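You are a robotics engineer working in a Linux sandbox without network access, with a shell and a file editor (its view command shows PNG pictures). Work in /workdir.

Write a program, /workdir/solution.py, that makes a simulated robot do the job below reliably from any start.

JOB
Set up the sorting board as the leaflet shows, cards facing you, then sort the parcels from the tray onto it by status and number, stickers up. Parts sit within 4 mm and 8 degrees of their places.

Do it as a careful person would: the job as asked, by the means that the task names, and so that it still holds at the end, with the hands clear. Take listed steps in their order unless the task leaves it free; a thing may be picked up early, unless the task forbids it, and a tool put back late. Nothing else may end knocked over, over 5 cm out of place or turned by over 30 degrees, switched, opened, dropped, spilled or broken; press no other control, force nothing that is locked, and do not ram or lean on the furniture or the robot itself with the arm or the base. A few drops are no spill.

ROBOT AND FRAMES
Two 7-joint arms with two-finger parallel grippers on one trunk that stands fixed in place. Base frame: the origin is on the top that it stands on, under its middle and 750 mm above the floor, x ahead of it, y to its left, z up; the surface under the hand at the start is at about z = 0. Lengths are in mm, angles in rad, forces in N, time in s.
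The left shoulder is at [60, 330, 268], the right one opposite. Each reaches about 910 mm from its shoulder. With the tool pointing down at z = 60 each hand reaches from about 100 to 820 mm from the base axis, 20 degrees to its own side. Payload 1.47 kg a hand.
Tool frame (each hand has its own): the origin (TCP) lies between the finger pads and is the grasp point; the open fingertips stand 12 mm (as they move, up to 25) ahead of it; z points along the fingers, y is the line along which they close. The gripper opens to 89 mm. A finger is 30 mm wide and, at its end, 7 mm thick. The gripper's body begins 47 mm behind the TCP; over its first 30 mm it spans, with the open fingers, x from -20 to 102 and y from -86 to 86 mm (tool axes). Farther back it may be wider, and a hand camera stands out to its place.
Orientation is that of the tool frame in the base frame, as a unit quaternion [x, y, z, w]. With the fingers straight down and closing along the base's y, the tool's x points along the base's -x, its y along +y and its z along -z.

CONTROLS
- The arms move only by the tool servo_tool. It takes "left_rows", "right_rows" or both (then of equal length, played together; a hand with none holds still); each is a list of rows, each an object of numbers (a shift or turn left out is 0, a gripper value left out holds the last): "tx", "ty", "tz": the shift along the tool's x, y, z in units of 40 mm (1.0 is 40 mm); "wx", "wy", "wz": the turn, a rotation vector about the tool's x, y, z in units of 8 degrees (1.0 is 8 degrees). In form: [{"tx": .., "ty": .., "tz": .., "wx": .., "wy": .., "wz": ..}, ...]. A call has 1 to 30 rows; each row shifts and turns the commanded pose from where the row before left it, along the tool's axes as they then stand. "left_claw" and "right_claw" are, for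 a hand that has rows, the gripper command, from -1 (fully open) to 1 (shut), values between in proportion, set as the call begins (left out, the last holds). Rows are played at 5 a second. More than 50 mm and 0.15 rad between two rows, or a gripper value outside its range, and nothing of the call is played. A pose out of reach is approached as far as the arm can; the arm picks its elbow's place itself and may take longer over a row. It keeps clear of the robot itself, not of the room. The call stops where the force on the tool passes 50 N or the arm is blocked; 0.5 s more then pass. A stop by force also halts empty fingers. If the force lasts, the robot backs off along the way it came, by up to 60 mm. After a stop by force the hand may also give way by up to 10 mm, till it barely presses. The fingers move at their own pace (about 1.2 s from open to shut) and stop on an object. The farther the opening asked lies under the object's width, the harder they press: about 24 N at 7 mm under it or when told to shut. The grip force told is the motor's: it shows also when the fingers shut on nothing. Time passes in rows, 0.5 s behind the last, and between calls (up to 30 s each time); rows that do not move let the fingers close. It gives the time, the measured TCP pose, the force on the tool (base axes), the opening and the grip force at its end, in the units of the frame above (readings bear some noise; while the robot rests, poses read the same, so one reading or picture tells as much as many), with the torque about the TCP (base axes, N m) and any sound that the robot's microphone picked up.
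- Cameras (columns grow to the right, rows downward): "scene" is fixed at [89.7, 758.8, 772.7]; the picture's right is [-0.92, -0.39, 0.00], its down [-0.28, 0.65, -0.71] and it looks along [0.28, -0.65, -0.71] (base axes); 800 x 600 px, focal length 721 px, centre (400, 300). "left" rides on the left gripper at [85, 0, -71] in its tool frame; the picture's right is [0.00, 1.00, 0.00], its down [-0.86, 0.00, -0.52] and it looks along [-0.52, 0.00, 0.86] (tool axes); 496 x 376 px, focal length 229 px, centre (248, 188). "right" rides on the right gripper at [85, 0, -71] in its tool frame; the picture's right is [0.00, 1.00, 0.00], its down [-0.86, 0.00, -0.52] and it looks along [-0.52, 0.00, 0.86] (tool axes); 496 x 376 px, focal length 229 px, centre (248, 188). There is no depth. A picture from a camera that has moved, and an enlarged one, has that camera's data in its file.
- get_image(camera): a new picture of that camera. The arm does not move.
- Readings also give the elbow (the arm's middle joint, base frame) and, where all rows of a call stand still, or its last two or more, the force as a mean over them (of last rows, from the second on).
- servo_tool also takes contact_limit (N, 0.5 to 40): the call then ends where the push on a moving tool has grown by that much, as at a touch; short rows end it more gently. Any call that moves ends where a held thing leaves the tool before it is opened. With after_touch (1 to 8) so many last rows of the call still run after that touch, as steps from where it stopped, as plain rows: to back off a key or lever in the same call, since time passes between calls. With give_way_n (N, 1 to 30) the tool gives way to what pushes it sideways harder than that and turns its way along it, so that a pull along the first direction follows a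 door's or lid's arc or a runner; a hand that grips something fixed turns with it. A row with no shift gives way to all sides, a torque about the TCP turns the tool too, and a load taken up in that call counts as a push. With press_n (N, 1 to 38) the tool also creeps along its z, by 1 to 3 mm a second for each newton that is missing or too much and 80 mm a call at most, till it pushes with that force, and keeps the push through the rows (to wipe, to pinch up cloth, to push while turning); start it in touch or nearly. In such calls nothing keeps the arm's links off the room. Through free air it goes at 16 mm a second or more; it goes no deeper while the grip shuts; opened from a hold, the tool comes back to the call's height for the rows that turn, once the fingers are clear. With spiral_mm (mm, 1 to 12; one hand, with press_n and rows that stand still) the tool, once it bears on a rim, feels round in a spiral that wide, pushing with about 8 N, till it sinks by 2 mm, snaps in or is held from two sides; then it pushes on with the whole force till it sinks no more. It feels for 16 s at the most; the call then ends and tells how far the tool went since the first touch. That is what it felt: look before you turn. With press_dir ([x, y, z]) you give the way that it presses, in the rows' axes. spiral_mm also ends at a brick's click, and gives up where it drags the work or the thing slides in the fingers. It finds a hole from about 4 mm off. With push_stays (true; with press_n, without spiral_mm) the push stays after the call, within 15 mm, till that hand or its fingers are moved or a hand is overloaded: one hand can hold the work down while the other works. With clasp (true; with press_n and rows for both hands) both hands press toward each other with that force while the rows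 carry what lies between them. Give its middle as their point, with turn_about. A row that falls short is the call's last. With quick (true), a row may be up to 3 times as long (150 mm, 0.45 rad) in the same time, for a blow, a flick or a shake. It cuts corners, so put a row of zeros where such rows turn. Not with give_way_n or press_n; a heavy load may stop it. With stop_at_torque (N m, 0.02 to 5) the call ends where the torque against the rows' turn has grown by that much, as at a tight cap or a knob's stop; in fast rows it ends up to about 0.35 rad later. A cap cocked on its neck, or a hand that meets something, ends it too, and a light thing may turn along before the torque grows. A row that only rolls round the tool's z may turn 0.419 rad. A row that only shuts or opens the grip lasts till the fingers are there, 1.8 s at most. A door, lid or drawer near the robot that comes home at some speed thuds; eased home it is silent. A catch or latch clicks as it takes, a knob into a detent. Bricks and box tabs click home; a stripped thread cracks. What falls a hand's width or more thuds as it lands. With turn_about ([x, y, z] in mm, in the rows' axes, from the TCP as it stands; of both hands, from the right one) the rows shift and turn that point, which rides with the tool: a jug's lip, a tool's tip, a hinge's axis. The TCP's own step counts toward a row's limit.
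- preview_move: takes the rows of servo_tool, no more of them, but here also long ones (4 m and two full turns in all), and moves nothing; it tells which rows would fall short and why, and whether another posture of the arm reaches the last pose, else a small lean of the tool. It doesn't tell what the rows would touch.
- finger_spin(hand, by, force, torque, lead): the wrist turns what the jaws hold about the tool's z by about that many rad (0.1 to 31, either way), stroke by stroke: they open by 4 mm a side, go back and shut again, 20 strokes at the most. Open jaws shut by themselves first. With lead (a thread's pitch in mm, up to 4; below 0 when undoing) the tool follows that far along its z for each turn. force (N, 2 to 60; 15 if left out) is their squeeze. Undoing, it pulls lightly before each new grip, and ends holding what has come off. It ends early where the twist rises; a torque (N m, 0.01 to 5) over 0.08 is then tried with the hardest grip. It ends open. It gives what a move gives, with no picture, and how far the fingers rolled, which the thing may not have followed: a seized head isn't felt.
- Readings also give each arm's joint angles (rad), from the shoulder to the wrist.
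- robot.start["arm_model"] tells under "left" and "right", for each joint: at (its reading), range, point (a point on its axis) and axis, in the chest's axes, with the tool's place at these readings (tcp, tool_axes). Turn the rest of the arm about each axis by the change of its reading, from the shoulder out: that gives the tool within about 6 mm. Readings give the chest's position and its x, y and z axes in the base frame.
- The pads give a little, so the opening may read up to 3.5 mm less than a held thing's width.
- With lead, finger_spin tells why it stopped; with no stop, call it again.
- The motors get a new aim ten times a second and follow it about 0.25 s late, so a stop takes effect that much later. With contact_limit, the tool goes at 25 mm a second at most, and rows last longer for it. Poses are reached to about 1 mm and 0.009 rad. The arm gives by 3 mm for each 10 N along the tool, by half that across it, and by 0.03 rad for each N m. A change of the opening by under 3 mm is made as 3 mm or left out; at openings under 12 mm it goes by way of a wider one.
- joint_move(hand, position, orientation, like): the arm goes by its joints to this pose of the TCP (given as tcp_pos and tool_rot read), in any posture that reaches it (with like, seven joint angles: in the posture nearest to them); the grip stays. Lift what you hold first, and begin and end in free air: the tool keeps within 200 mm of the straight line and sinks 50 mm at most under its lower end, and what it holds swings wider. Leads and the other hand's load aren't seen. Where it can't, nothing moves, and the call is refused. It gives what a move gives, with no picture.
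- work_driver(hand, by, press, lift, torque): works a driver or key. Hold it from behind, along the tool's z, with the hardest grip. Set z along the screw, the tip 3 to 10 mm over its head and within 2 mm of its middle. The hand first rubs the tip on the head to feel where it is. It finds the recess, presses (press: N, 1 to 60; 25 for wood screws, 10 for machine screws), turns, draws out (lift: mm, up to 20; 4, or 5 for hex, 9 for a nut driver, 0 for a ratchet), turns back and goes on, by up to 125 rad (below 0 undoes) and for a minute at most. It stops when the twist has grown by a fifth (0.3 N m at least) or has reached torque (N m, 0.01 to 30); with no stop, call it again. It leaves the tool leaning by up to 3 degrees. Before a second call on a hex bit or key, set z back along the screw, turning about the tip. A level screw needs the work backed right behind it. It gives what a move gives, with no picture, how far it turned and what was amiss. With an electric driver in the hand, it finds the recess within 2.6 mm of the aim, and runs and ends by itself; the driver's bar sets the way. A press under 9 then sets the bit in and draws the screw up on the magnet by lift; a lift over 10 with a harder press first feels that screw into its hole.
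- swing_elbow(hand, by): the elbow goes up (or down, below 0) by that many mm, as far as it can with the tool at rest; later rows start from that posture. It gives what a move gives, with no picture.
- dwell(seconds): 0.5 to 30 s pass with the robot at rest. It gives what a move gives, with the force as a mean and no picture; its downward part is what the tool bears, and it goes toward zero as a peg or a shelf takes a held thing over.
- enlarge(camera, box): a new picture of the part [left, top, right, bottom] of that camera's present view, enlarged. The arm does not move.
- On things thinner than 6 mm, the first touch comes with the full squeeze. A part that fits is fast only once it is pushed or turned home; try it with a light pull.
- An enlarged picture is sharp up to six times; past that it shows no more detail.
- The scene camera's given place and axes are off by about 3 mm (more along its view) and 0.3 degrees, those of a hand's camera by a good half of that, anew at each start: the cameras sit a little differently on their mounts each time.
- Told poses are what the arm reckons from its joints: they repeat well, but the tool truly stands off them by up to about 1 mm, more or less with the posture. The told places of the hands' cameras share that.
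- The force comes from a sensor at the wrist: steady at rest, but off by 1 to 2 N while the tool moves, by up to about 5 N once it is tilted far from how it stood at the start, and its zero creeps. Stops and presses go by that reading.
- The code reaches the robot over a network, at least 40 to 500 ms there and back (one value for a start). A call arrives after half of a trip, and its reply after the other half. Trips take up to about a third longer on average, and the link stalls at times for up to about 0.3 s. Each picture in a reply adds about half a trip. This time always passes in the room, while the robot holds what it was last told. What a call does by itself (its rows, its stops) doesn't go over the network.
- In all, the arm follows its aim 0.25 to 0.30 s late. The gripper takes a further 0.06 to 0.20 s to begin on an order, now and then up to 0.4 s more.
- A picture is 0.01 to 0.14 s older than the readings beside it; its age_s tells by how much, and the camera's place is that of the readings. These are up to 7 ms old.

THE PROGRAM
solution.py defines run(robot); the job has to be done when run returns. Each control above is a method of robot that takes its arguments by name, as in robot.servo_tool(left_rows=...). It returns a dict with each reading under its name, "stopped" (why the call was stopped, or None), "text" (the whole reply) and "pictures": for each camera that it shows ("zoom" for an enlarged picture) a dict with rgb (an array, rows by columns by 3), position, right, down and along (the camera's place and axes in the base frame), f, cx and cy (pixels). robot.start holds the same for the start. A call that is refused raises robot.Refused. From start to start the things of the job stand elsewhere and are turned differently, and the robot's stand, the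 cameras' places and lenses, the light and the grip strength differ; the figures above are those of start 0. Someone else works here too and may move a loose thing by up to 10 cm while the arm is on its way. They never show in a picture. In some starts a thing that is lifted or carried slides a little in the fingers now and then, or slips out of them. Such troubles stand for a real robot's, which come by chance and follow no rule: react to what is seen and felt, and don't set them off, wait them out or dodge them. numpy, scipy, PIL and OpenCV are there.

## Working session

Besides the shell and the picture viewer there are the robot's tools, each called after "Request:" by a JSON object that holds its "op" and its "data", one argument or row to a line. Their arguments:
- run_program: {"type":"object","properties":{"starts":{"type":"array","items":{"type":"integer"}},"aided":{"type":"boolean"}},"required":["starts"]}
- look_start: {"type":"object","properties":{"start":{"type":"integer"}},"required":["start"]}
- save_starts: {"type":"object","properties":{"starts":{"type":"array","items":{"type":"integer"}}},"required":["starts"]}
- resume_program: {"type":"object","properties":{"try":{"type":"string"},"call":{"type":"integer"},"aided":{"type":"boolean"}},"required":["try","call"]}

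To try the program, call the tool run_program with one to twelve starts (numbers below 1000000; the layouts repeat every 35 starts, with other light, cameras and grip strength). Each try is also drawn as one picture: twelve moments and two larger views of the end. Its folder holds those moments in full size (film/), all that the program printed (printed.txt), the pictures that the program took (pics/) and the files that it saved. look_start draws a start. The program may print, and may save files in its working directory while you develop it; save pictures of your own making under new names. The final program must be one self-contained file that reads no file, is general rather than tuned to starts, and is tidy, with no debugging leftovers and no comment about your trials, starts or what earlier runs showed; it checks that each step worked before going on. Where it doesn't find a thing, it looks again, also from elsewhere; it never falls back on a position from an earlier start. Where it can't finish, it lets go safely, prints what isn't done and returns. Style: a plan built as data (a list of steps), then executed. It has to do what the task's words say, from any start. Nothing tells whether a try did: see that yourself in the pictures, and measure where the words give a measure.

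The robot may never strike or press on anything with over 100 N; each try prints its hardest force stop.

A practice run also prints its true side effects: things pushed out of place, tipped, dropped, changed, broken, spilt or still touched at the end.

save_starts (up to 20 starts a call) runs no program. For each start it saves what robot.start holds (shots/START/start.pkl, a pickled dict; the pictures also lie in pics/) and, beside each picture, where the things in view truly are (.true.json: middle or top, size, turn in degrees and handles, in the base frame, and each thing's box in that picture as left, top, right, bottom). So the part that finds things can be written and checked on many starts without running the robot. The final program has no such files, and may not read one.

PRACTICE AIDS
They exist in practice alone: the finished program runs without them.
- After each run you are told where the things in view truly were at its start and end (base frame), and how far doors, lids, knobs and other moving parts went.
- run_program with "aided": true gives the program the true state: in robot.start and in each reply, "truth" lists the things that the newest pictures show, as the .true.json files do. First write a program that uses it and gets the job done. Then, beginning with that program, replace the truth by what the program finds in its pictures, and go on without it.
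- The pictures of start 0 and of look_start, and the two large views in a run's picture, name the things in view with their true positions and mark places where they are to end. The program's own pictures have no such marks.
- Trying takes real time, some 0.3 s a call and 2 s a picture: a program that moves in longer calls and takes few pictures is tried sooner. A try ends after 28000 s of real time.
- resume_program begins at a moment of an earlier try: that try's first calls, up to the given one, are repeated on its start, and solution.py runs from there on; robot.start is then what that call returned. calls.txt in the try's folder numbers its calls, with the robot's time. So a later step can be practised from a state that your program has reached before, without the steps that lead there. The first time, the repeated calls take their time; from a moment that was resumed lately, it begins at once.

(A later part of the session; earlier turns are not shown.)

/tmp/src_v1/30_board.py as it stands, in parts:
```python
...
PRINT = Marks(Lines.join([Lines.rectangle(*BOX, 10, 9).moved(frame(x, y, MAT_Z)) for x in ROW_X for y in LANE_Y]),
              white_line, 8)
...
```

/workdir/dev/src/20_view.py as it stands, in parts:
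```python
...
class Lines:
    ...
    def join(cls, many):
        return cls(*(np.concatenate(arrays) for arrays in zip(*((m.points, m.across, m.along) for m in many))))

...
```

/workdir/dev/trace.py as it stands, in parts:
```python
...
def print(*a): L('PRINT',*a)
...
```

Request:
{"op": "run_program", "data": {
  "starts": [1,2,4,5,6,7,9,11,14,27,28,29],
  "aided": true
}}

```text
start 1: the program ran to its end; ended at 1376 s after 809 calls; force stops 0; side effects: none; picture: runs/013_start1/film.png
truly, at the start (base frame, mm): sorting board middle [356.0, -2.0, 16.0], turned -91.0 degrees; short divider middle [350.0, -270.0, 31.0], turned -90.0 degrees; short divider middle [350.0, -304.0, 31.0], turned -90.0 degrees; short divider middle [350.0, -338.0, 31.0], turned -90.0 degrees; short divider middle [350.0, -372.0, 31.0], turned -90.0 degrees; short divider middle [351.0, -406.0, 31.0], turned -90.0 degrees; lane card middle [555.0, -382.0, 43.0], turned -90.0 degrees; lane card middle [517.0, -294.0, 43.0], turned -90.0 degrees; lane card middle [555.0, -294.0, 43.0], turned -90.0 degrees; lane card middle [517.0, -382.0, 43.0], turned -90.0 degrees; small parcel middle [461.0, 293.0, 25.0], turned -91.0 degrees; small parcel middle [249.0, 449.0, 22.0], turned -86.0 degrees; small parcel middle [249.0, 293.0, 28.0], turned -91.0 degrees; small parcel middle [461.0, 371.0, 25.0], turned -94.0 degrees; small parcel middle [461.0, 527.0, 21.0], turned -93.0 degrees; small parcel middle [355.0, 449.0, 27.0], turned -88.0 degrees
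truly, at the end (base frame, mm): sorting board middle [356.0, -2.0, 16.0], turned -91.0 degrees; short divider middle [345.0, 197.0, 37.0], turned -91.0 degrees; short divider middle [346.0, 98.0, 37.0], turned -91.0 degrees; short divider middle [344.0, -2.0, 37.0], turned -91.0 degrees; short divider middle [342.0, -102.0, 37.0], turned -91.0 degrees; short divider middle [341.0, -202.0, 37.0], turned -91.0 degrees; lane card middle [504.0, 146.0, 49.0], turned -90.0 degrees; lane card middle [502.0, 47.0, 49.0], turned -91.0 degrees; lane card middle [501.0, -54.0, 49.0], turned -91.0 degrees; lane card middle [499.0, -154.0, 49.0], turned -90.0 degrees; small parcel middle [431.0, 146.0, 35.0], turned -91.0 degrees; small parcel middle [348.0, 147.0, 32.0], turned -92.0 degrees; small parcel middle [262.0, 150.0, 38.0], turned -91.0 degrees; small parcel middle [430.0, 46.0, 35.0], turned -90.0 degrees; small parcel middle [345.0, 46.0, 31.0], turned -91.0 degrees; small parcel middle [261.0, 48.0, 37.0], turned -90.0 degrees

start 2: the program ran to its end; ended at 541 s after 312 calls; force stops 0; side effects: none; picture: runs/013_start2/film.png
truly, at the start (base frame, mm): sorting board middle [276.0, -1.0, 16.0], turned -93.0 degrees; short divider middle [313.0, -275.0, 31.0], turned -88.0 degrees; short divider middle [314.0, -309.0, 31.0], turned -88.0 degrees; short divider middle [315.0, -343.0, 31.0], turned -88.0 degrees; short divider middle [316.0, -377.0, 31.0], turned -88.0 degrees; short divider middle [318.0, -411.0, 31.0], turned -88.0 degrees; lane card middle [522.0, -379.0, 43.0], turned -88.0 degrees; lane card middle [480.0, -293.0, 43.0], turned -88.0 degrees; lane card middle [518.0, -292.0, 43.0], turned -88.0 degrees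; lane card middle [484.0, -381.0, 43.0], turned -88.0 degrees; small parcel middle [461.0, 293.0, 25.0], turned -91.0 degrees; small parcel middle [249.0, 449.0, 22.0], turned -86.0 degrees; small parcel middle [249.0, 293.0, 28.0], turned -91.0 degrees; small parcel middle [468.0, 365.0, 25.0], turned 85.0 degrees; small parcel middle [461.0, 527.0, 21.0], turned -93.0 degrees; small parcel middle [355.0, 449.0, 27.0], turned -88.0 degrees
truly, at the end (base frame, mm): sorting board middle [276.0, 0.0, 16.0], turned -93.0 degrees; short divider middle [271.0, 200.0, 37.0], turned 88.0 degrees; short divider middle [264.0, 100.0, 41.0], turned -93.0 degrees; short divider middle [315.0, -342.0, 31.0], turned -88.0 degrees; short divider middle [316.0, -376.0, 31.0], turned -88.0 degrees; short divider middle [318.0, -410.0, 31.0], turned -88.0 degrees; lane card middle [522.0, -378.0, 43.0], turned -88.0 degrees; lane card middle [480.0, -292.0, 43.0], turned -88.0 degrees; lane card middle [518.0, -291.0, 43.0], turned -88.0 degrees; lane card middle [484.0, -380.0, 43.0], turned -88.0 degrees; small parcel middle [461.0, 293.0, 25.0], turned -91.0 degrees; small parcel middle [249.0, 449.0, 22.0], turned -86.0 degrees; small parcel middle [249.0, 293.0, 28.0], turned -91.0 degrees; small parcel middle [468.0, 365.0, 25.0], turned 85.0 degrees; small parcel middle [461.0, 527.0, 21.0], turned -93.0 degrees; small parcel middle [355.0, 449.0, 27.0], turned -88.0 degrees

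start 4: the program ran to its end; ended at 1676 s after 945 calls; force stops 0; side effects: none; picture: runs/013_start4/film.png
truly, at the start (base frame, mm): sorting board middle [360.0, 11.0, 16.0], turned -90.0 degrees; short divider middle [325.0, -265.0, 31.0], turned -89.0 degrees; short divider middle [326.0, -299.0, 31.0], turned -89.0 degrees; short divider middle [326.0, -333.0, 31.0], turned -89.0 degrees; short divider middle [327.0, -367.0, 31.0], turned -89.0 degrees; short divider middle [328.0, -401.0, 31.0], turned -89.0 degrees; lane card middle [532.0, -373.0, 43.0], turned -89.0 degrees; lane card middle [492.0, -286.0, 43.0], turned -89.0 degrees; lane card middle [530.0, -285.0, 43.0], turned -89.0 degrees; lane card middle [494.0, -374.0, 43.0], turned -89.0 degrees; small parcel middle [461.0, 293.0, 25.0], turned -91.0 degrees; small parcel middle [249.0, 449.0, 22.0], turned -86.0 degrees; small parcel middle [249.0, 293.0, 28.0], turned -91.0 degrees; small parcel middle [461.0, 371.0, 25.0], turned -94.0 degrees; small parcel middle [461.0, 527.0, 21.0], turned -93.0 degrees; small parcel middle [355.0, 449.0, 27.0], turned -88.0 degrees
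truly, at the end (base frame, mm): sorting board middle [360.0, 11.0, 16.0], turned -90.0 degrees; short divider middle [347.0, 211.0, 37.0], turned -90.0 degrees; short divider middle [345.0, 111.0, 37.0], turned -90.0 degrees; short divider middle [347.0, 11.0, 37.0], turned 90.0 degrees; short divider middle [347.0, -89.0, 37.0], turned 90.0 degrees; short divider middle [348.0, -190.0, 37.0], turned -90.0 degrees; lane card middle [504.0, 159.0, 49.0], turned -90.0 degrees; lane card middle [505.0, 61.0, 49.0], turned -90.0 degrees; lane card middle [505.0, -40.0, 49.0], turned -90.0 degrees; lane card middle [506.0, -139.0, 49.0], turned -90.0 degrees; small parcel middle [431.0, 159.0, 35.0], turned -90.0 degrees; small parcel middle [348.0, 159.0, 32.0], turned -89.0 degrees; small parcel middle [264.0, 161.0, 38.0], turned -90.0 degrees; small parcel middle [432.0, 59.0, 35.0], turned -90.0 degrees; small parcel middle [348.0, 59.0, 31.0], turned -90.0 degrees; small parcel middle [264.0, 58.0, 37.0], turned -90.0 degrees

start 5: the program ran to its end; ended at 1033 s after 647 calls; force stops 0; side effects: none; picture: runs/013_start5/film.png
truly, at the start (base frame, mm): sorting board middle [370.0, 7.0, 16.0], turned -86.0 degrees; short divider middle [329.0, -267.0, 31.0], turned -93.0 degrees; short divider middle [328.0, -301.0, 31.0], turned -93.0 degrees; short divider middle [326.0, -335.0, 31.0], turned -93.0 degrees; short divider middle [324.0, -369.0, 31.0], turned -93.0 degrees; short divider middle [322.0, -403.0, 31.0], turned -93.0 degrees; lane card middle [528.0, -389.0, 43.0], turned -93.0 degrees; lane card middle [495.0, -299.0, 43.0], turned -93.0 degrees; lane card middle [533.0, -301.0, 43.0], turned -93.0 degrees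; lane card middle [490.0, -387.0, 43.0], turned -93.0 degrees; small parcel middle [461.0, 293.0, 25.0], turned -91.0 degrees; small parcel middle [249.0, 449.0, 22.0], turned -86.0 degrees; small parcel middle [249.0, 293.0, 28.0], turned -91.0 degrees; small parcel middle [461.0, 371.0, 25.0], turned -94.0 degrees; small parcel middle [461.0, 527.0, 21.0], turned -93.0 degrees; small parcel middle [355.0, 449.0, 27.0], turned -88.0 degrees
truly, at the end (base frame, mm): sorting board middle [370.0, 7.0, 16.0], turned -86.0 degrees; short divider middle [347.0, 206.0, 37.0], turned 93.0 degrees; short divider middle [353.0, 106.0, 37.0], turned 94.0 degrees; short divider middle [359.0, 6.0, 37.0], turned 94.0 degrees; short divider middle [366.0, -93.0, 37.0], turned 94.0 degrees; short divider middle [372.0, -193.0, 37.0], turned 94.0 degrees; lane card middle [506.0, 165.0, 49.0], turned -87.0 degrees; lane card middle [513.0, 67.0, 49.0], turned -86.0 degrees; small parcel middle [434.0, 162.0, 35.0], turned -86.0 degrees; small parcel middle [349.0, 157.0, 32.0], turned -87.0 degrees; small parcel middle [266.0, 151.0, 38.0], turned -86.0 degrees; small parcel middle [440.0, 61.0, 35.0], turned -87.0 degrees; small parcel middle [356.0, 56.0, 31.0], turned -87.0 degrees; small parcel middle [273.0, 52.0, 37.0], turned -86.0 degrees; small parcel middle [446.0, -38.0, 34.0], turned -87.0 degrees; small parcel middle [363.0, -42.0, 30.0], turned -86.0 degrees

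start 6: the program ran to its end; ended at 1180 s after 693 calls; force stops 0; side effects: none; picture: runs/013_start6/film.png
truly, at the start (base frame, mm): sorting board middle [310.0, 28.0, 16.0], turned 1.0 degrees; short divider middle [329.0, -276.0, 31.0], turned -85.0 degrees; short divider middle [332.0, -310.0, 31.0], turned -85.0 degrees; short divider middle [334.0, -344.0, 31.0], turned -85.0 degrees; short divider middle [337.0, -377.0, 31.0], turned -85.0 degrees; short divider middle [340.0, -411.0, 31.0], turned -85.0 degrees; lane card middle [542.0, -371.0, 43.0], turned -85.0 degrees; lane card middle [497.0, -287.0, 43.0], turned -85.0 degrees; lane card middle [535.0, -284.0, 43.0], turned -85.0 degrees; lane card middle [504.0, -374.0, 43.0], turned -85.0 degrees; small parcel middle [461.0, 293.0, 25.0], turned -91.0 degrees; small parcel middle [249.0, 449.0, 22.0], turned -86.0 degrees; small parcel middle [249.0, 293.0, 28.0], turned -91.0 degrees; small parcel middle [656.0, 406.0, 21.0], turned -22.0 degrees; small parcel middle [461.0, 527.0, 21.0], turned -93.0 degrees; small parcel middle [355.0, 449.0, 27.0], turned -88.0 degrees
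truly, at the end (base frame, mm): sorting board middle [310.0, 28.0, 16.0], turned 1.0 degrees; short divider middle [110.0, 12.0, 37.0], turned 1.0 degrees; short divider middle [210.0, 13.0, 37.0], turned 1.0 degrees; short divider middle [311.0, 14.0, 37.0], turned 1.0 degrees; short divider middle [410.0, 16.0, 37.0], turned 1.0 degrees; short divider middle [510.0, 15.0, 37.0], turned 1.0 degrees; lane card middle [158.0, 171.0, 49.0], turned 1.0 degrees; lane card middle [258.0, 172.0, 49.0], turned 0.0 degrees; lane card middle [360.0, 173.0, 49.0], turned 0.0 degrees; lane card middle [458.0, 175.0, 49.0], turned 1.0 degrees; small parcel middle [159.0, 99.0, 35.0], turned 0.0 degrees; small parcel middle [160.0, 13.0, 32.0], turned 0.0 degrees; small parcel middle [162.0, -69.0, 38.0], turned 0.0 degrees; small parcel middle [657.0, 406.0, 21.0], turned -25.0 degrees; small parcel middle [461.0, 527.0, 21.0], turned -93.0 degrees; small parcel middle [355.0, 449.0, 27.0], turned -88.0 degrees

start 7: the program ran to its end; ended at 468 s after 324 calls; force stops 0; side effects: none; picture: runs/013_start7/film.png
truly, at the start (base frame, mm): sorting board middle [336.0, -187.0, 16.0], turned -90.0 degrees; short divider middle [264.0, -475.0, 31.0], turned -87.0 degrees; short divider middle [266.0, -509.0, 31.0], turned -87.0 degrees; short divider middle [268.0, -543.0, 31.0], turned -87.0 degrees; short divider middle [270.0, -577.0, 31.0], turned -87.0 degrees; short divider middle [272.0, -611.0, 31.0], turned -87.0 degrees; lane card middle [476.0, -574.0, 43.0], turned -87.0 degrees; lane card middle [432.0, -489.0, 43.0], turned -87.0 degrees; lane card middle [470.0, -486.0, 43.0], turned -87.0 degrees; lane card middle [438.0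, -577.0, 43.0], turned -87.0 degrees; small parcel middle [461.0, 93.0, 25.0], turned -91.0 degrees; small parcel middle [249.0, 93.0, 28.0], turned -91.0 degrees; small parcel middle [461.0, 171.0, 25.0], turned -94.0 degrees; small parcel middle [461.0, 327.0, 21.0], turned -93.0 degrees; small parcel middle [355.0, 249.0, 27.0], turned -88.0 degrees; small parcel middle [355.0, 171.0, 24.0], turned -91.0 degrees
truly, at the end (base frame, mm): sorting board middle [336.0, -187.0, 16.0], turned -90.0 degrees; short divider middle [309.0, -90.0, 24.0], turned 10.0 degrees; short divider middle [324.0, 14.0, 37.0], turned -90.0 degrees; short divider middle [322.0, -86.0, 48.0], turned -91.0 degrees; short divider middle [270.0, -574.0, 31.0], turned -87.0 degrees; short divider middle [272.0, -608.0, 31.0], turned -87.0 degrees; lane card middle [475.0, -572.0, 43.0], turned -87.0 degrees; lane card middle [432.0, -486.0, 43.0], turned -87.0 degrees; lane card middle [470.0, -484.0, 43.0], turned -87.0 degrees; lane card middle [438.0, -574.0, 43.0], turned -87.0 degrees; small parcel middle [461.0, 93.0, 25.0], turned -91.0 degrees; small parcel middle [249.0, 249.0, 22.0], turned -86.0 degrees; small parcel middle [249.0, 93.0, 28.0], turned -91.0 degrees; small parcel middle [461.0, 171.0, 25.0], turned -94.0 degrees; small parcel middle [461.0, 327.0, 21.0], turned -93.0 degrees; small parcel middle [355.0, 249.0, 27.0], turned -88.0 degrees

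start 9: the program ran to its end; ended at 1233 s after 785 calls; force stops 0; side effects: none; picture: runs/013_start9/film.png
truly, at the start (base frame, mm): sorting board middle [360.0, 0.0, 16.0], turned -90.0 degrees; short divider middle [346.0, -277.0, 31.0], turned -88.0 degrees; short divider middle [348.0, -311.0, 31.0], turned -88.0 degrees; short divider middle [349.0, -345.0, 31.0], turned -88.0 degrees; short divider middle [350.0, -379.0, 31.0], turned -88.0 degrees; short divider middle [352.0, -413.0, 31.0], turned -88.0 degrees; lane card middle [555.0, -381.0, 43.0], turned -88.0 degrees; lane card middle [514.0, -295.0, 43.0], turned -88.0 degrees; lane card middle [552.0, -293.0, 43.0], turned -88.0 degrees; lane card middle [518.0, -383.0, 43.0], turned -88.0 degrees; small parcel middle [461.0, 293.0, 25.0], turned -91.0 degrees; small parcel middle [249.0, 449.0, 22.0], turned -86.0 degrees; small parcel middle [249.0, 293.0, 28.0], turned -91.0 degrees; small parcel middle [461.0, 371.0, 25.0], turned -94.0 degrees; small parcel middle [461.0, 527.0, 21.0], turned -93.0 degrees; small parcel middle [355.0, 449.0, 27.0], turned -88.0 degrees
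truly, at the end (base frame, mm): sorting board middle [360.0, 0.0, 16.0], turned -90.0 degrees; short divider middle [349.0, 201.0, 37.0], turned -90.0 degrees; short divider middle [346.0, 100.0, 37.0], turned -90.0 degrees; short divider middle [345.0, 0.0, 41.0], turned -91.0 degrees; short divider middle [345.0, -100.0, 37.0], turned 90.0 degrees; short divider middle [348.0, -200.0, 37.0], turned 90.0 degrees; lane card middle [506.0, 150.0, 49.0], turned -90.0 degrees; lane card middle [506.0, 50.0, 49.0], turned -90.0 degrees; lane card middle [505.0, -51.0, 49.0], turned -90.0 degrees; lane card middle [505.0, -150.0, 49.0], turned -90.0 degrees; small parcel middle [432.0, 149.0, 35.0], turned -91.0 degrees; small parcel middle [349.0, 150.0, 32.0], turned -90.0 degrees; small parcel middle [264.0, 151.0, 38.0], turned -90.0 degrees; small parcel middle [432.0, 49.0, 35.0], turned -90.0 degrees; small parcel middle [348.0, 50.0, 31.0], turned -91.0 degrees; small parcel middle [264.0, 50.0, 37.0], turned -91.0 degrees

start 11: the program ran to its end; ended at 1290 s after 864 calls; force stops 0; side effects: none; picture: runs/013_start11/film.png
truly, at the start (base frame, mm): sorting board middle [285.0, -5.0, 16.0], turned 2.0 degrees; short divider middle [320.0, -268.0, 31.0], turned -85.0 degrees; short divider middle [323.0, -302.0, 31.0], turned -85.0 degrees; short divider middle [326.0, -336.0, 31.0], turned -85.0 degrees; short divider middle [328.0, -370.0, 31.0], turned -85.0 degrees; short divider middle [331.0, -403.0, 31.0], turned -85.0 degrees; lane card middle [534.0, -363.0, 43.0], turned -85.0 degrees; lane card middle [488.0, -278.0, 43.0], turned -85.0 degrees; lane card middle [526.0, -275.0, 43.0], turned -85.0 degrees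; lane card middle [496.0, -366.0, 43.0], turned -85.0 degrees; small parcel middle [461.0, 293.0, 25.0], turned -91.0 degrees; small parcel middle [249.0, 449.0, 22.0], turned -86.0 degrees; small parcel middle [249.0, 293.0, 28.0], turned -91.0 degrees; small parcel middle [461.0, 371.0, 25.0], turned -94.0 degrees; small parcel middle [461.0, 527.0, 21.0], turned -93.0 degrees; small parcel middle [355.0, 449.0, 27.0], turned -88.0 degrees
truly, at the end (base frame, mm): sorting board middle [285.0, -5.0, 16.0], turned 2.0 degrees; short divider middle [86.0, -27.0, 41.0], turned 2.0 degrees; short divider middle [186.0, -24.0, 41.0], turned 2.0 degrees; short divider middle [285.0, -18.0, 37.0], turned 2.0 degrees; short divider middle [386.0, -14.0, 37.0], turned 2.0 degrees; short divider middle [485.0, -10.0, 37.0], turned 2.0 degrees; lane card middle [230.0, 139.0, 49.0], turned 2.0 degrees; lane card middle [330.0, 142.0, 49.0], turned 2.0 degrees; lane card middle [430.0, 146.0, 49.0], turned 2.0 degrees; small parcel middle [133.0, 62.0, 35.0], turned 2.0 degrees; small parcel middle [136.0, -25.0, 32.0], turned 2.0 degrees; small parcel middle [140.0, -106.0, 38.0], turned 2.0 degrees; small parcel middle [233.0, 65.0, 35.0], turned 4.0 degrees; small parcel middle [236.0, -19.0, 31.0], turned 2.0 degrees; small parcel middle [239.0, -102.0, 37.0], turned 2.0 degrees; small parcel middle [334.0, 70.0, 34.0], turned 2.0 degrees

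start 14: the program ran to its end; ended at 1245 s after 770 calls; force stops 0; side effects: parcel done tipped; parcel done on the floor; parcel done was pushed out of place; picture: runs/013_start14/film.png
truly, at the start (base frame, mm): sorting board middle [326.0, -186.0, 16.0], turned -91.0 degrees; short divider middle [282.0, -456.0, 31.0], turned -91.0 degrees; short divider middle [281.0, -490.0, 31.0], turned -91.0 degrees; short divider middle [281.0, -524.0, 31.0], turned -91.0 degrees; short divider middle [280.0, -558.0, 31.0], turned -91.0 degrees; short divider middle [280.0, -592.0, 31.0], turned -91.0 degrees; lane card middle [485.0, -570.0, 43.0], turned -91.0 degrees; lane card middle [448.0, -482.0, 43.0], turned -91.0 degrees; lane card middle [486.0, -482.0, 43.0], turned -91.0 degrees; lane card middle [447.0, -570.0, 43.0], turned -91.0 degrees; small parcel middle [461.0, 93.0, 25.0], turned -91.0 degrees; small parcel middle [249.0, 249.0, 22.0], turned -86.0 degrees; small parcel middle [249.0, 93.0, 28.0], turned -91.0 degrees; small parcel middle [564.0, 221.0, 21.0], turned -151.0 degrees; small parcel middle [461.0, 327.0, 21.0], turned -93.0 degrees; small parcel middle [355.0, 249.0, 27.0], turned -88.0 degrees
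truly, at the end (base frame, mm): sorting board middle [326.0, -186.0, 16.0], turned -91.0 degrees; short divider middle [319.0, 14.0, 37.0], turned 89.0 degrees; short divider middle [314.0, -86.0, 37.0], turned 89.0 degrees; short divider middle [313.0, -186.0, 37.0], turned -91.0 degrees; short divider middle [312.0, -285.0, 37.0], turned 89.0 degrees; short divider middle [308.0, -386.0, 37.0], turned 88.0 degrees; lane card middle [474.0, -40.0, 49.0], turned -91.0 degrees; lane card middle [471.0, -139.0, 49.0], turned -91.0 degrees; lane card middle [470.0, -239.0, 49.0], turned -91.0 degrees; lane card middle [467.0, -339.0, 49.0], turned -91.0 degrees; small parcel middle [401.0, -38.0, 35.0], turned -91.0 degrees; small parcel middle [318.0, -37.0, 32.0], turned -92.0 degrees; small parcel middle [234.0, -35.0, 38.0], turned -91.0 degrees; small parcel middle [399.0, -138.0, 35.0], turned -91.0 degrees; small parcel middle [315.0, -136.0, 31.0], turned -91.0 degrees; small parcel middle [231.0, -135.0, 37.0], turned -91.0 degrees

start 27: the program ran to its end; ended at 772 s after 400 calls; force stops 0; side effects: none; picture: runs/013_start27/film.png
truly, at the start (base frame, mm): sorting board middle [324.0, 55.0, 16.0], turned -91.0 degrees; short divider middle [292.0, -209.0, 31.0], turned -89.0 degrees; short divider middle [292.0, -243.0, 31.0], turned -89.0 degrees; short divider middle [293.0, -277.0, 31.0], turned -89.0 degrees; short divider middle [293.0, -311.0, 31.0], turned -89.0 degrees; short divider middle [294.0, -345.0, 31.0], turned -89.0 degrees; lane card middle [498.0, -317.0, 43.0], turned -89.0 degrees; lane card middle [459.0, -230.0, 43.0], turned -89.0 degrees; lane card middle [497.0, -229.0, 43.0], turned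 -89.0 degrees; lane card middle [460.0, -318.0, 43.0], turned -89.0 degrees; small parcel middle [411.0, 343.0, 25.0], turned -91.0 degrees; small parcel middle [199.0, 499.0, 22.0], turned -86.0 degrees; small parcel middle [199.0, 343.0, 28.0], turned -91.0 degrees; small parcel middle [411.0, 421.0, 25.0], turned -94.0 degrees; small parcel middle [411.0, 577.0, 21.0], turned -93.0 degrees; small parcel middle [305.0, 499.0, 27.0], turned -88.0 degrees
truly, at the end (base frame, mm): sorting board middle [324.0, 55.0, 16.0], turned -91.0 degrees; short divider middle [293.0, -239.0, 39.0], turned -92.0 degrees; short divider middle [312.0, 156.0, 37.0], turned -91.0 degrees; short divider middle [311.0, 55.0, 37.0], turned -91.0 degrees; short divider middle [309.0, -45.0, 37.0], turned -91.0 degrees; short divider middle [307.0, -145.0, 37.0], turned -91.0 degrees; lane card middle [498.0, -318.0, 43.0], turned -90.0 degrees; lane card middle [460.0, -229.0, 43.0], turned -90.0 degrees; lane card middle [498.0, -230.0, 43.0], turned -90.0 degrees; lane card middle [460.0, -317.0, 43.0], turned -90.0 degrees; small parcel middle [411.0, 343.0, 25.0], turned -91.0 degrees; small parcel middle [199.0, 499.0, 22.0], turned -86.0 degrees; small parcel middle [199.0, 343.0, 28.0], turned -91.0 degrees; small parcel middle [411.0, 421.0, 25.0], turned -94.0 degrees; small parcel middle [411.0, 577.0, 21.0], turned -93.0 degrees; small parcel middle [305.0, 499.0, 27.0], turned -88.0 degrees

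start 28: the program ran to its end; ended at 1347 s after 740 calls; force stops 0; side effects: none; picture: runs/013_start28/film.png
truly, at the start (base frame, mm): sorting board middle [376.0, 4.0, 16.0], turned -89.0 degrees; short divider middle [337.0, -261.0, 31.0], turned -90.0 degrees; short divider middle [337.0, -295.0, 31.0], turned -90.0 degrees; short divider middle [336.0, -329.0, 31.0], turned -90.0 degrees; short divider middle [336.0, -363.0, 31.0], turned -90.0 degrees; short divider middle [336.0, -397.0, 31.0], turned -90.0 degrees; lane card middle [541.0, -374.0, 43.0], turned -90.0 degrees; lane card middle [504.0, -286.0, 43.0], turned -90.0 degrees; lane card middle [542.0, -286.0, 43.0], turned -90.0 degrees; lane card middle [503.0, -374.0, 43.0], turned -90.0 degrees; small parcel middle [461.0, 293.0, 25.0], turned -91.0 degrees; small parcel middle [249.0, 449.0, 22.0], turned -86.0 degrees; small parcel middle [249.0, 293.0, 28.0], turned -91.0 degrees; small parcel middle [564.0, 374.0, 21.0], turned 81.0 degrees; small parcel middle [461.0, 527.0, 21.0], turned -93.0 degrees; small parcel middle [355.0, 449.0, 27.0], turned -88.0 degrees
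truly, at the end (base frame, mm): sorting board middle [376.0, 4.0, 16.0], turned -89.0 degrees; short divider middle [363.0, 203.0, 37.0], turned 90.0 degrees; short divider middle [364.0, 103.0, 37.0], turned 91.0 degrees; short divider middle [364.0, 3.0, 37.0], turned 91.0 degrees; short divider middle [363.0, -97.0, 37.0], turned -89.0 degrees; short divider middle [364.0, -196.0, 37.0], turned -90.0 degrees; lane card middle [520.0, 153.0, 49.0], turned -89.0 degrees; lane card middle [521.0, 55.0, 49.0], turned -89.0 degrees; lane card middle [521.0, -45.0, 49.0], turned -89.0 degrees; lane card middle [522.0, -146.0, 49.0], turned -90.0 degrees; small parcel middle [447.0, 155.0, 35.0], turned -90.0 degrees; small parcel middle [364.0, 153.0, 32.0], turned -90.0 degrees; small parcel middle [280.0, 151.0, 38.0], turned -89.0 degrees; small parcel middle [448.0, 55.0, 35.0], turned -90.0 degrees; small parcel middle [364.0, 54.0, 31.0], turned -89.0 degrees; small parcel middle [280.0, 53.0, 37.0], turned -89.0 degrees

start 29: the program ran to its end; ended at 661 s after 436 calls; force stops 0; side effects: none; picture: runs/013_start29/film.png
truly, at the start (base frame, mm): sorting board middle [298.0, 4.0, 16.0], turned -87.0 degrees; short divider middle [297.0, -268.0, 31.0], turned -91.0 degrees; short divider middle [297.0, -302.0, 31.0], turned -91.0 degrees; short divider middle [296.0, -336.0, 31.0], turned -91.0 degrees; short divider middle [296.0, -370.0, 31.0], turned -91.0 degrees; short divider middle [295.0, -404.0, 31.0], turned -91.0 degrees; lane card middle [501.0, -383.0, 43.0], turned -91.0 degrees; lane card middle [464.0, -295.0, 43.0], turned -91.0 degrees; lane card middle [502.0, -295.0, 43.0], turned -91.0 degrees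; lane card middle [463.0, -383.0, 43.0], turned -91.0 degrees; small parcel middle [411.0, 293.0, 25.0], turned -91.0 degrees; small parcel middle [199.0, 449.0, 22.0], turned -86.0 degrees; small parcel middle [199.0, 293.0, 28.0], turned -91.0 degrees; small parcel middle [411.0, 371.0, 25.0], turned -94.0 degrees; small parcel middle [411.0, 527.0, 21.0], turned -93.0 degrees; small parcel middle [305.0, 449.0, 27.0], turned -88.0 degrees
truly, at the end (base frame, mm): sorting board middle [298.0, 4.0, 16.0], turned -87.0 degrees; short divider middle [275.0, 203.0, 37.0], turned 93.0 degrees; short divider middle [280.0, 103.0, 37.0], turned 94.0 degrees; short divider middle [285.0, 3.0, 37.0], turned 93.0 degrees; short divider middle [291.0, -97.0, 37.0], turned 93.0 degrees; short divider middle [297.0, -197.0, 37.0], turned 93.0 degrees; lane card middle [434.0, 162.0, 49.0], turned -87.0 degrees; lane card middle [440.0, 63.0, 49.0], turned -87.0 degrees; lane card middle [446.0, -37.0, 49.0], turned -87.0 degrees; lane card middle [451.0, -137.0, 49.0], turned -86.0 degrees; small parcel middle [387.0, 311.0, 25.0], turned -93.0 degrees; small parcel middle [199.0, 449.0, 22.0], turned -86.0 degrees; small parcel middle [199.0, 293.0, 28.0], turned -91.0 degrees; small parcel middle [412.0, 367.0, 25.0], turned -94.0 degrees; small parcel middle [411.0, 527.0, 21.0], turned -93.0 degrees; small parcel middle [305.0, 449.0, 27.0], turned -88.0 degrees
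```

```bash
cd /workdir && cat > dev/pr.sh <<'E'
#!/bin/bash
for d in $(ls -d runs/$1_start* | sort -V); do echo "== ${d#runs/} $(grep -E 'END' $d/log.txt | cut -c1-52)"; grep -E 'PRINT|CRASH' $d/log.txt | sed -E 's/^\[[0-9]+s (c[0-9]+) (p[0-9]+)\] PRINT/\1 \2/' | cut -c1-${2:-90}; done
E
cat > dev/lg.sh <<'E'
#!/bin/bash
# lg.sh run c0 c1 [grep -v pattern]
awk -v a=$2 -v b=$3 '{split($2,x,"c"); if (x[2]+0>=a && x[2]+0<=b) print}' runs/$1/log.txt | grep -vE "${4:-XXXX}" | sed -E "s/^\[[0-9]+s //; s/ q \[[^]]*\]//; s/  +/ /g; s/'contact_limit'/c/; s/'(left|right)_claw'/claw/; s/\((left|right) hand\): TOUCH.*/TOUCH/; s/-0\.0\b/0/g; s/\.0\b//g" | cut -c1-${W:-170}
E
chmod +x dev/*.sh; dev/pr.sh 013
```

```text
== 013_start1 [1376s c809 p305] END real 2072.77 cpu 113.60 03:11:
c180 p56 divider 5: stopped in row 5 (right hand): the held thing left the tool; the comma
c238 p75 yellow card: the right arm doesn't reach
c445 p150 yellow parcel 3: the board isn't where it was
c634 p213 green parcel 3: the board isn't where it was
c809 p305 Done.
== 013_start2 [541s c312 p102] END real 871.76 cpu 30.64 03:12:07 
c79 p25 divider 1: it doesn't sit in its place
c168 p52 divider 2: it doesn't sit in its place
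c203 p64 divider 2: it doesn't sit in its place
c235 p76 divider 2: it doesn't sit in its place
c267 p88 divider 2: it doesn't sit in its place
c307 p102 divider 2: it doesn't sit in its place
c312 p102 Not done: divider 2, divider 3, divider 4, divider 5, yellow card, blue card, gr
== 013_start4 [1676s c945 p348] END real 2497.79 cpu 129.08 03:11:
c135 p43 divider 3: it doesn't sit in its place
c185 p59 divider 4: stopped in row 5 (right hand): the held thing left the tool; the comma
c217 p71 divider 4: it doesn't sit in its place
c303 p99 yellow card: the right arm doesn't reach
c517 p172 yellow parcel 3: the board isn't where it was
c672 p222 green parcel 1: the green parcel 1 doesn't go down into its place
c752 p249 green parcel 3: the board isn't where it was
c777 p258 green parcel 3: the board isn't where it was
c945 p348 Done.
== 013_start5 [1033s c647 p217] END real 1563.96 cpu 76.55 03:12:1
c578 p189 red parcel 1: it doesn't sit in its place
c594 p196 red parcel 1: the fingers met something
c610 p203 red parcel 1: the fingers met something
c626 p210 red parcel 1: the fingers met something
c642 p217 red parcel 1: the fingers met something
c647 p217 Not done: red parcel 1, red parcel 2
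== 013_start6 [1180s c692 p232] END real 1823.65 cpu 79.15 03:11:3
c60 p20 divider 1: the divider isn't where it was
c101 p36 divider 2: the divider isn't where it was
c296 p100 blue card: the right arm doesn't reach
c369 p128 red card: the red card isn't where it was
c499 p179 blue parcel 1: it found no way there; nothing moved
c546 p190 blue parcel 1: the blue parcel 1 doesn't go down into its place
c593 p204 blue parcel 1: the blue parcel 1 doesn't go down into its place
c640 p218 blue parcel 1: the blue parcel 1 doesn't go down into its place
c687 p232 blue parcel 1: the blue parcel 1 doesn't go down into its place
c692 p232 Not done: blue parcel 1, blue parcel 2, blue parcel 3, green parcel 1, green par
== 013_start7 [468s c324 p110] END real 840.07 cpu 30.00 03:11:03 
c66 p20 divider 1: stopped in row 15 (right hand): the held thing left the tool; the comma
c144 p54 divider 2: stopped in row 6 (right hand): the held thing left the tool; the comma
c176 p66 divider 2: it doesn't sit in its place
c208 p78 divider 2: it doesn't sit in its place
c262 p94 divider 2: the divider doesn't go down into its place
c319 p110 divider 2: the divider doesn't go down into its place
c324 p110 Not done: divider 2, divider 3, divider 4, divider 5, yellow card, blue card, gr
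== 013_start9 [1232s c785 p268] END real 1903.84 cpu 89.72 03:11:3
c166 p52 divider 4: it doesn't sit in its place
c226 p73 divider 5: it doesn't sit in its place
c284 p92 yellow card: the right arm doesn't reach
c668 p224 green parcel 3: the board isn't where it was
c693 p233 green parcel 3: the board isn't where it was
c724 p246 green parcel 3: the board isn't where it was
c755 p259 green parcel 3: the board isn't where it was
c780 p268 green parcel 3: the board isn't where it was
c785 p268 Not done: green parcel 3, red parcel 1, red parcel 2
== 013_start11 [1290s c864 p325] END real 2048.42 cpu 117.22 03:12:
c109 p36 divider 2: it doesn't sit in its place
c144 p54 divider 2: stopped in row 1 (right hand): the held thing left the tool; the comma
c195 p70 divider 2: the divider doesn't go down into its place
c339 p117 blue card: the right arm doesn't reach
c640 p217 green parcel 1: the green parcel 1 doesn't go down into its place
c864 p325 Done.
== 013_start14 [1245s c770 p252] END real 2015.21 cpu 92.23 03:11:0
c122 p38 divider 3: stopped in row 20 (right hand): the held thing left the tool; the comm
c196 p63 divider 5: stopped in row 5 (right hand): the held thing left the tool; the comma
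c297 p97 green card: stopped in row 5 (right hand): the held thing left the tool; the comm
c626 p208 red parcel 1: stopped in row 12 (left hand): the arm was blocked (upper arm on s
c631 p211 red parcel 1: stopped in row 4 (left hand): the arm was blocked; the commanded p
c658 p220 red parcel 1: the board isn't where it was
c714 p238 red parcel 1: the red parcel 1 doesn't go down into its place
c765 p252 red parcel 1: the red parcel 1 doesn't go down into its place
c770 p252 Not done: red parcel 1, red parcel 2
== 013_start27 [772s c400 p129] END real 1136.07 cpu 39.95 03:12:15
c153 p47 divider 3: the divider doesn't go down into its place
c250 p81 divider 5: it doesn't sit in its place
c284 p93 divider 5: it doesn't sit in its place
c321 p105 divider 5: it doesn't sit in its place
c358 p117 divider 5: it doesn't sit in its place
c395 p129 divider 5: it doesn't sit in its place
c400 p129 Not done: divider 5, yellow card, blue card, green card, red card, yellow parcel
== 013_start28 [1347s c740 p276] END real 2073.09 cpu 102.77 03:11:
c221 p68 yellow card: the right arm doesn't reach
c740 p276 Done.
== 013_start29 [661s c436 p147] END real 1126.09 cpu 48.51 03:11:03
c260 p83 green card: stopped in row 5 (right hand): the held thing left the tool; the comm
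c367 p119 yellow parcel 1: the yellow parcel 1 isn't where it was
c383 p126 yellow parcel 1: the fingers met something
c399 p133 yellow parcel 1: the fingers met something
c415 p140 yellow parcel 1: the fingers met something
c431 p147 yellow parcel 1: the fingers met something
c436 p147 Not done: yellow parcel 1, yellow parcel 2, yellow parcel 3, blue parcel 1, blue
```

```bash
cd /workdir && X='fit|search|choose|find'; for a in "1 179 181" "4 184 186" "7 64 67" "7 143 145" "14 120 123" "14 195 197" "14 296 298" "29 259 261"; do set -- $a; echo "-- $1"; W=130 dev/lg.sh 013_start$1 $2 $3 "$X|PRINT|pick"; done
```

```text
-- 1
c179 p56] . s r 1 {claw: 0.6} <409.7 -404.2 140.8 0.5 -0.2 -0.1> F [ 0.1 0.8 -0.1] w 18.10
c180 p56] . s r 1 {claw: -1} <409.7 -404.2 140.7 0.5 -0.2 -0.1> F [ 0. 0.6 -0.1] w 88.80
c180 p56] >> put divider 5
c181 p56] . s r 9 <292.2 -201.7 300.5 -0.1 -24.1 0.2> F [-0.2 0.5 0. ] w 88.80
-- 4
c184 p59] . s r 1 {claw: 0.6} <394.5 -235.4 141.5 0.6 -0.2 0.1> F [ 0.1 0.3 -0.1] w 18.00
c185 p59] . s r 1 {claw: -1} <394.5 -235.4 141.4 0.6 -0.2 0.1> F [ 0.2 0.2 -0.3] w 88.90
c185 p59] >> put divider 4
c186 p59] . s r 8 <297.7 -88.9 300.6 0.1 -24 -0.1> F [0.6 0.1 0.1] w 88.90
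-- 7
c64 p20] . s r 19 <373.4 -52.5 139 0.5 -0.3 -0.2> F [-0.1 -0.1 -0.4] w 0.00 stopped in row 15 (right hand): the held thing left th
c64 p20] TRUTH short divider 305 -107 24 1 90 5 278 45
c65 p20] . s r 1 {claw: 0.6} <373.3 -52.4 139 0.5 -0.3 -0.1> F [ 0.1 -0.4 -0.2] w 18.00
c66 p20] . s r 1 {claw: -1} <373.3 -52.5 138.9 0.5 -0.3 -0.1> F [ 0.1 -0.3 -0.2] w 88.90
c66 p20] >> put divider 1
c67 p20] . s r 7 <274.6 13.8 300.3 0 -24.1 -0.1> F [ 0. -0.5 0.2] w 88.90
-- 7
c143 p54] . s r 1 {claw: 0.6} <344.2 -383 141.4 2.3 -0.3 -0.2> F [-0.1 -0.5 -0.2] w 18.00
c143 p54] TRUTH short divider 276 -464 45 -87 0 5 278 45
c144 p54] . s r 1 {claw: -1} <344.2 -383 141.3 2.3 -0.3 -0.2> F [-0.1 -0.5 -0.1] w 88.90
c144 p54] >> put divider 2
c145 p54] . s r 10 <274.6 -86.1 300.2 0.2 -23.9 -0.1> F [-0.3 -0.8 0.1] w 88.90
-- 14
c120 p38] . s r 24 <350.9 -233.2 142.1 -26.2 0 0.1> F [-0.4 0.4 -0.2] w 0.00 heard: thud stopped in row 20 (right hand): the held 
c120 p38] TRUTH short divider 293 -230 37 42 0 5 278 45
c121 p38] . s r 1 {claw: 0.6} <350.9 -233.3 142.1 -26.3 0.1 0.2> F [-0.5 0.4 -0.3] w 18.00
c122 p38] . s r 1 {claw: -1} <350.9 -233.3 142 -26.3 0.1 0.2> F [-0.5 0.3 -0.3] w 88.80
c122 p38] >> put divider 3
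c123 p38] . s r 9 <263 -185 300.5 0.1 -24 -0.1> F [-0.5 0. -0.2] w 88.80
-- 14
c195 p63] . s r 1 {claw: 0.6} <221.5 -588.7 141.1 179.3 0.3 0.2> F [-0.6 0.4 -0.4] w 18.00
c196 p63] . s r 1 {claw: -1} <221.5 -588.7 140.9 179.3 0.3 0.2> F [-0.6 0.3 -0.4] w 88.80
c196 p63] >> put divider 5
c197 p63] . s r 5 <221.2 -588.8 360.6 179.3 0.3 0.3> F [-0.2 0.3 -0.6] w 88.80
-- 14
c296 p97] . s r 1 {claw: 0.6} <486.6 -483.1 168.7 -90.6 -0.1 -0.2> F [-0.1 0.3 -0.1] w 18.00
c297 p97] . s r 1 {claw: -1} <486.6 -483.1 168.7 -90.6 -0.1 -0.2> F [-0.1 0.3 -0.1] w 88.80
c297 p97] >> put green card
c298 p97] . s r 5 <486.5 -483.2 361.1 -90.6 0 -0.2> F [-0.5 0.1 0.1] w 88.80
-- 29
c259 p83] . s r 1 {claw: 0.6} <501.1 -292.9 167.3 88.5 0 0> F [-0.1 0.3 -0.5] w 18.10
c259 p83] TRUTH lane card 502 -288 43 -91 0 80 5 70
c260 p83] . s r 1 {claw: -1} <501 -292.9 167.1 88.5 0 0> F [ 0. 0.3 -0.3] w 88.80
c260 p83] >> put green card
c261 p83] . s r 5 <500.3 -292.8 360.8 88.5 -0.1 -0.2> F [ 0. 0.7 -0.1] w 88.80
```

```bash
cd /workdir && cat > dev/slips.py <<'E'
import sys,glob,re
for f in sorted(glob.glob(f'runs/{sys.argv[1]}_start*/log.txt')):
    L=open(f).read().split('\n')
    for i,l in enumerate(L):
        if '. s ' in l and 'held thing left' in l:
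            c=re.search(r' c(\d+) ',l)[1]
            pick=[k for k in L[:i] if ' pick ' in k][-1]
            T=[' '.join(k.split('TRUTH')[1].replace('.0','').split()[1:7]) for k in L[i:i+12] if 'TRUTH' in k and int(re.search(r' c(\d+) ',k)[1])<=int(c)+2]
            print(f.split('/')[1][9:],'c'+c,'pick c'+re.search(r' c(\d+) ',pick)[1],re.search(r'pick +([^<]+)',pick)[1],'from',' '.join(pick.split('->')[1].split()[:2]),'hand',' '.join(re.search('<(.*?)>',l)[1].split()[:4]),re.search(r'row \d+',l)[0],'thud'*('thud' in l),T[-3:])
E
python3 dev/slips.py 013; python3 dev/slides.py 013 2 2>&1 | tail -3 | cut -c1-200; cat dev/slides.py | head -8 | cut -c1-160
```

```text
1 c178 pick c177 divider  from <350.9 -404.9 hand 409.6 -404.3 140.6 0.5 row 5  ['card 555 -292 43 -90 0', 'card 555 -380 43 -90 0', 'divider 353 -405 31 -90 0']
11 c142 pick c140 divider  from <325.2 -335.2 hand 376.4 -321.0 140.7 6.8 row 1  []
14 c120 pick c118 divider  from <279.8 -522.7 hand 350.9 -233.2 142.1 -26.2 row 20 thud ['divider 293 -230 37 42 0']
14 c194 pick c193 divider  from <279.1 -589.8 hand 221.4 -588.6 141.1 179.3 row 5  ['divider 275 -591 31 -91 0']
14 c295 pick c294 green card  from <486.0 -481.7 hand 486.8 -483.1 168.9 -90.6 row 5  []
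29 c258 pick c257 green card  from <501.7 -293.0 hand 501.1 -292.9 167.4 88.5 row 5  ['card 503 -288 43 -91 1', 'card 502 -288 43 -91 0']
4 c183 pick c181 divider  from <327.2 -365.2 hand 394.4 -235.5 141.5 0.5 row 5 thud ['divider 331 -312 45 -90 0']
7 c64 pick c62 divider  from <263.9 -473.3 hand 373.4 -52.5 139.0 0.5 row 15  ['divider 305 -107 24 1 90']
7 c142 pick c140 divider  from <267.8 -539.5 hand 344.0 -383.1 141.4 2.3 row 6 thud ['divider 276 -465 45 -87 1', 'divider 276 -464 45 -87 0']
013_start9 [333s c214 p70]    in_hand divider <-59.0 -0.0 8.9 0.0 -0.2 0.3> -> <-56.3 0.1 8.9 -0.4 0.0 0.0>
013_start9 [683s c439 p150]    in_hand yellow parcel 1 <-0.1 -0.1 8.1 -0.1 -0.1 0.0> -> <8.0 0.0 14.0 0.0 -2.8 0.0>
013_start9 [695s c447 p152]    in_hand yellow parcel 1 <8.0 0.0 14.0 0.0 -2.8 0.0> -> <-0.3 0.0 8.4 0.0 -0.1 0.0>
import sys,re,glob,numpy as np
for f in sorted(glob.glob(f'runs/{sys.argv[1]}_*/log.txt')):
    for l in open(f):
        if 'in_hand' in l and '->' in l and l[0]=='[':
            v=[np.array(x.split(),float) for x in re.findall(r'<([-\d. ]+)>',l)]
            if len(v)<2: continue
            d=v[-1]-v[0]
            if max(abs(d[[0,2,4]]))>float(sys.argv[2]): print(f.split('/')[1],l.strip()[:150])
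```

```bash
cd /workdir && X='fit|search|find|TRUTH'; dev/lg.sh 013_start28 207 217 "$X"; grep -E ' c21[0-5] .* \. ' runs/013_start28/log.txt | grep -oE 'q \[.*' | cut -c1-200; echo; dev/lg.sh 013_start2 58 79 "search|find|TRUTH (sm|la|so)| bfit" | cut -c1-140
```

```text
c207 p65] . s r 20 <468.7 145.8 169.4 90.6 -10.1 0.2> F [0. 0.7 0.2] w 4.70 right hand out of reach, approached as far as the arm can: row 18 (row 18: joint 1 at its end 
c209 p66] . s r 4 <471.6 144.7 169.1 90.5 -10.1 0> F [-0.3 0.5 0.2] w 4.70 right hand out of reach, approached as far as the arm can: row 1 (row 1: joint 1 at its end (1 
c210 p67] in_hand yellow card <0.9 0 7.1 0.1 10.1 0> -> <1.3 0.7 7.3 0.1 10.4 0>
c211 p67] . s r 3 <479.2 145 164.1 90.6 -10.5 -0.2> F [-0.2 0. 0.2] w 4.70 right hand out of reach, approached as far as the arm can: row 1 (row 1: joint 1 at its end (1 
c212 p67] . s r 3 <480.9 144.2 163.1 90.5 -10.5 -0.2> F [-0.4 0.1 0.4] w 4.70 right hand out of reach, approached as far as the arm can: row 1 (row 1: joint 1 at its end 
c213 p67] . s r 3 <481.9 143.9 162.8 90.5 -10.5 -0.2> F [-0.2 0.3 0.4] w 4.70 right hand out of reach, approached as far as the arm can: row 1 (row 1: joint 1 at its end 
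c213 p67] >> put_back yellow card <540.7 -378 77.8 90.1 0 0>
c214 p67] . s r 1 <481.7 143.7 167.6 90.5 -10.5 -0.2> F [-0.2 0.3 0.3] w 4.70
c215 p67] . s r 20 <539.5 -377.1 167.1 90 -10.4 0.2> F [-0.1 0.3 0.1] w 4.70
c216 p68] in_hand yellow card <1.3 0.7 7.3 0.1 10.4 0> -> <1.3 0.7 7.1 0.1 10.4 0>
c217 p68] . s r 16 {c: 6} <540.5 -377.7 93.8 89.5 -10.4 0> F [-0.3 0.1 0.5] w 4.70
q [ 3.1 -1.3 -1.6  1.5 -1.2  1.4 -0.2] right hand out of reach, approached as far as the arm can: row 1 (row 1: joint 1 at its end (1 is at the shoulder); short by 20.0 mm and 0.0 rad)
q [ 3.1 -1.3 -1.6  1.5 -1.2  1.4 -0.2] right hand out of reach, approached as far as the arm can: row 1 (row 1: joint 1 at its end (1 is at the shoulder); short by 23.0 mm and 0.0 rad)
q [ 3.1 -1.2 -1.6  1.5 -1.2  1.4 -0.2] right hand out of reach, approached as far as the arm can: row 1 (row 1: joint 1 at its end (1 is at the shoulder); short by 22.0 mm and 0.0 rad)
q [ 3.1 -1.2 -1.6  1.5 -1.2  1.4 -0.2]
q [ 1.8 -1.4 -1.3  2.  -1.2  1.6 -0.9]

c58 p20] fit <314 -274.6 49.1 2.3 0 0> -> (<312.9 -274.8 49.1 2.3 0 0>, ([ 3 0 22 21]))
c59 p20] . s r 1 {claw: 0.46} <372.1 -272.7 100.3 2.4 -0.1 -0.1> F [-0.1 -0.1 0.2] w 23.70
c60 p20] . s r 2 <371.1 -272.6 78 1.9 0.3 0> F [-0.1 -0.3 0.1] w 23.70
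c61 p20] . s r 9 {c: 6} <371.7 -272 40.5 2.4 -0.2 -0.1> F [ 0.1 -0.2 0.1] w 23.70
c62 p20] . s r 1 {claw: 1} <371.6 -272.1 40.5 2.3 -0.2 -0.1> F [ 0.4 -0.4 0.1] w 4.80
c62 p20] TRUTH short divider 313 -274 31 -88 0 5 278 45
c62 p20] pick divider <314 -274.6 49.1 2.3 0 0> <58 0 -9 0 0 0> -> <312.9 -274.8 49.1 2.3 0 0>
c63 p20] . s r 6 <371.3 -272.3 141.6 2.4 -0.2 -0.1> F [ 0.1 0. -0.3] w 4.80
c63 p20] TRUTH short divider 312 -274 132 -88 0 5 278 45
c64 p20] . s r 18 <332.4 198.3 144 -2.6 -0.2 0.3> F [ 0.2 -0.2 0. ] w 4.80
c64 p20] TRUTH short divider 272 201 134 -93 0 5 278 45
c66 p21] . s r 3 <333.2 198.1 142.1 -2.6 -0.2 -0.2> F [ 0.2 -0.2 0. ] w 4.80
c66 p21] TRUTH short divider 273 201 132 -93 0 5 278 45
c67 p22] fit <274.5 200.4 150.7 -2.7 0 -0.1> -> (<278.1 201.4 150.7 -2.4 0 -0.1>, ([3 0 9 7]))
c67 p22] in_hand divider <-58.7 -0.4 8.8 0 0.2 0.1> -> <-55.1 0.7 8.8 0.2 0 0>
c68 p22] . s r 2 <326.1 196.3 107.5 -2.6 0 -0.1> F [ 0.3 -0.2 -0.1] w 4.80
c68 p22] TRUTH short divider 266 199 98 -93 0 5 278 45
c69 p22] . s r 9 {c: 6} <325.8 197.8 70.1 -2.6 0 0> F [ 0.2 0. -0.2] w 4.80
c69 p22] TRUTH short divider 266 201 60 -93 0 5 278 45
c70 p22] . s r 22 {c: 4} <326.4 197.7 48.6 -2.8 0.6 -0.1> F [ 0.4 -0.4 1.2] w 4.80 stopped in row 17 TOUCH
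c70 p22] TRUTH short divider 267 201 41 -93 2 5 278 45
c70 p22] lower <326.3 197.1 46.5 -2.8 0 0> 23 -> 2.08
c71 p22] . s r 6 {c: 5} <328.8 196.5 52 -3 -0.4 0.4> F [-0.1 -0.2 0.4] w 4.80
c71 p22] TRUTH short divider 269 200 43 -93 1 5 278 45
c72 p22] . s r 7 {c: 4} <328.8 196.8 48.5 -2.9 0.1 0.3> F [ 0.6 -0.2 1.4] w 4.80 stopped in row 5 TOUCH
c72 p22] TRUTH short divider 269 200 41 -93 2 5 278 45
c73 p22] . s r 1 {claw: 0.49} <328.7 196.8 48.6 -2.9 -0.4 0.4> F [ 0.1 -0.2 -0.1] w 22.80
c74 p22] . s r 5 <328.3 197.1 134.7 -2.9 -0.4 0.4> F [ 0.1 -0.3 -0.3] w 22.80
c75 p22] . s r 1 {claw: -1} <328.2 197.5 134.7 -2.9 -0.4 0.4> F [ 0.3 -0.2 0. ] w 88.80
c76 p22] . s r 7 <225.9 200.8 300.8 0.1 -24 -0.1> F [0.4 0. 0. ] w 88.80
c79 p25] fit <275.4 200.7 56.4 -2.6 0 0> -> (<270.4 201.2 60 -2.7 0 0>, ([ 3 3 24 24]))
c79 p25] inspect divider 1 False board <278.8 0.3 -2.9 -2.6 0 0> sticker 
c79 p25] PRINT divider 1: it doesn't sit in its place
c79 p25] >> put divider 1
```

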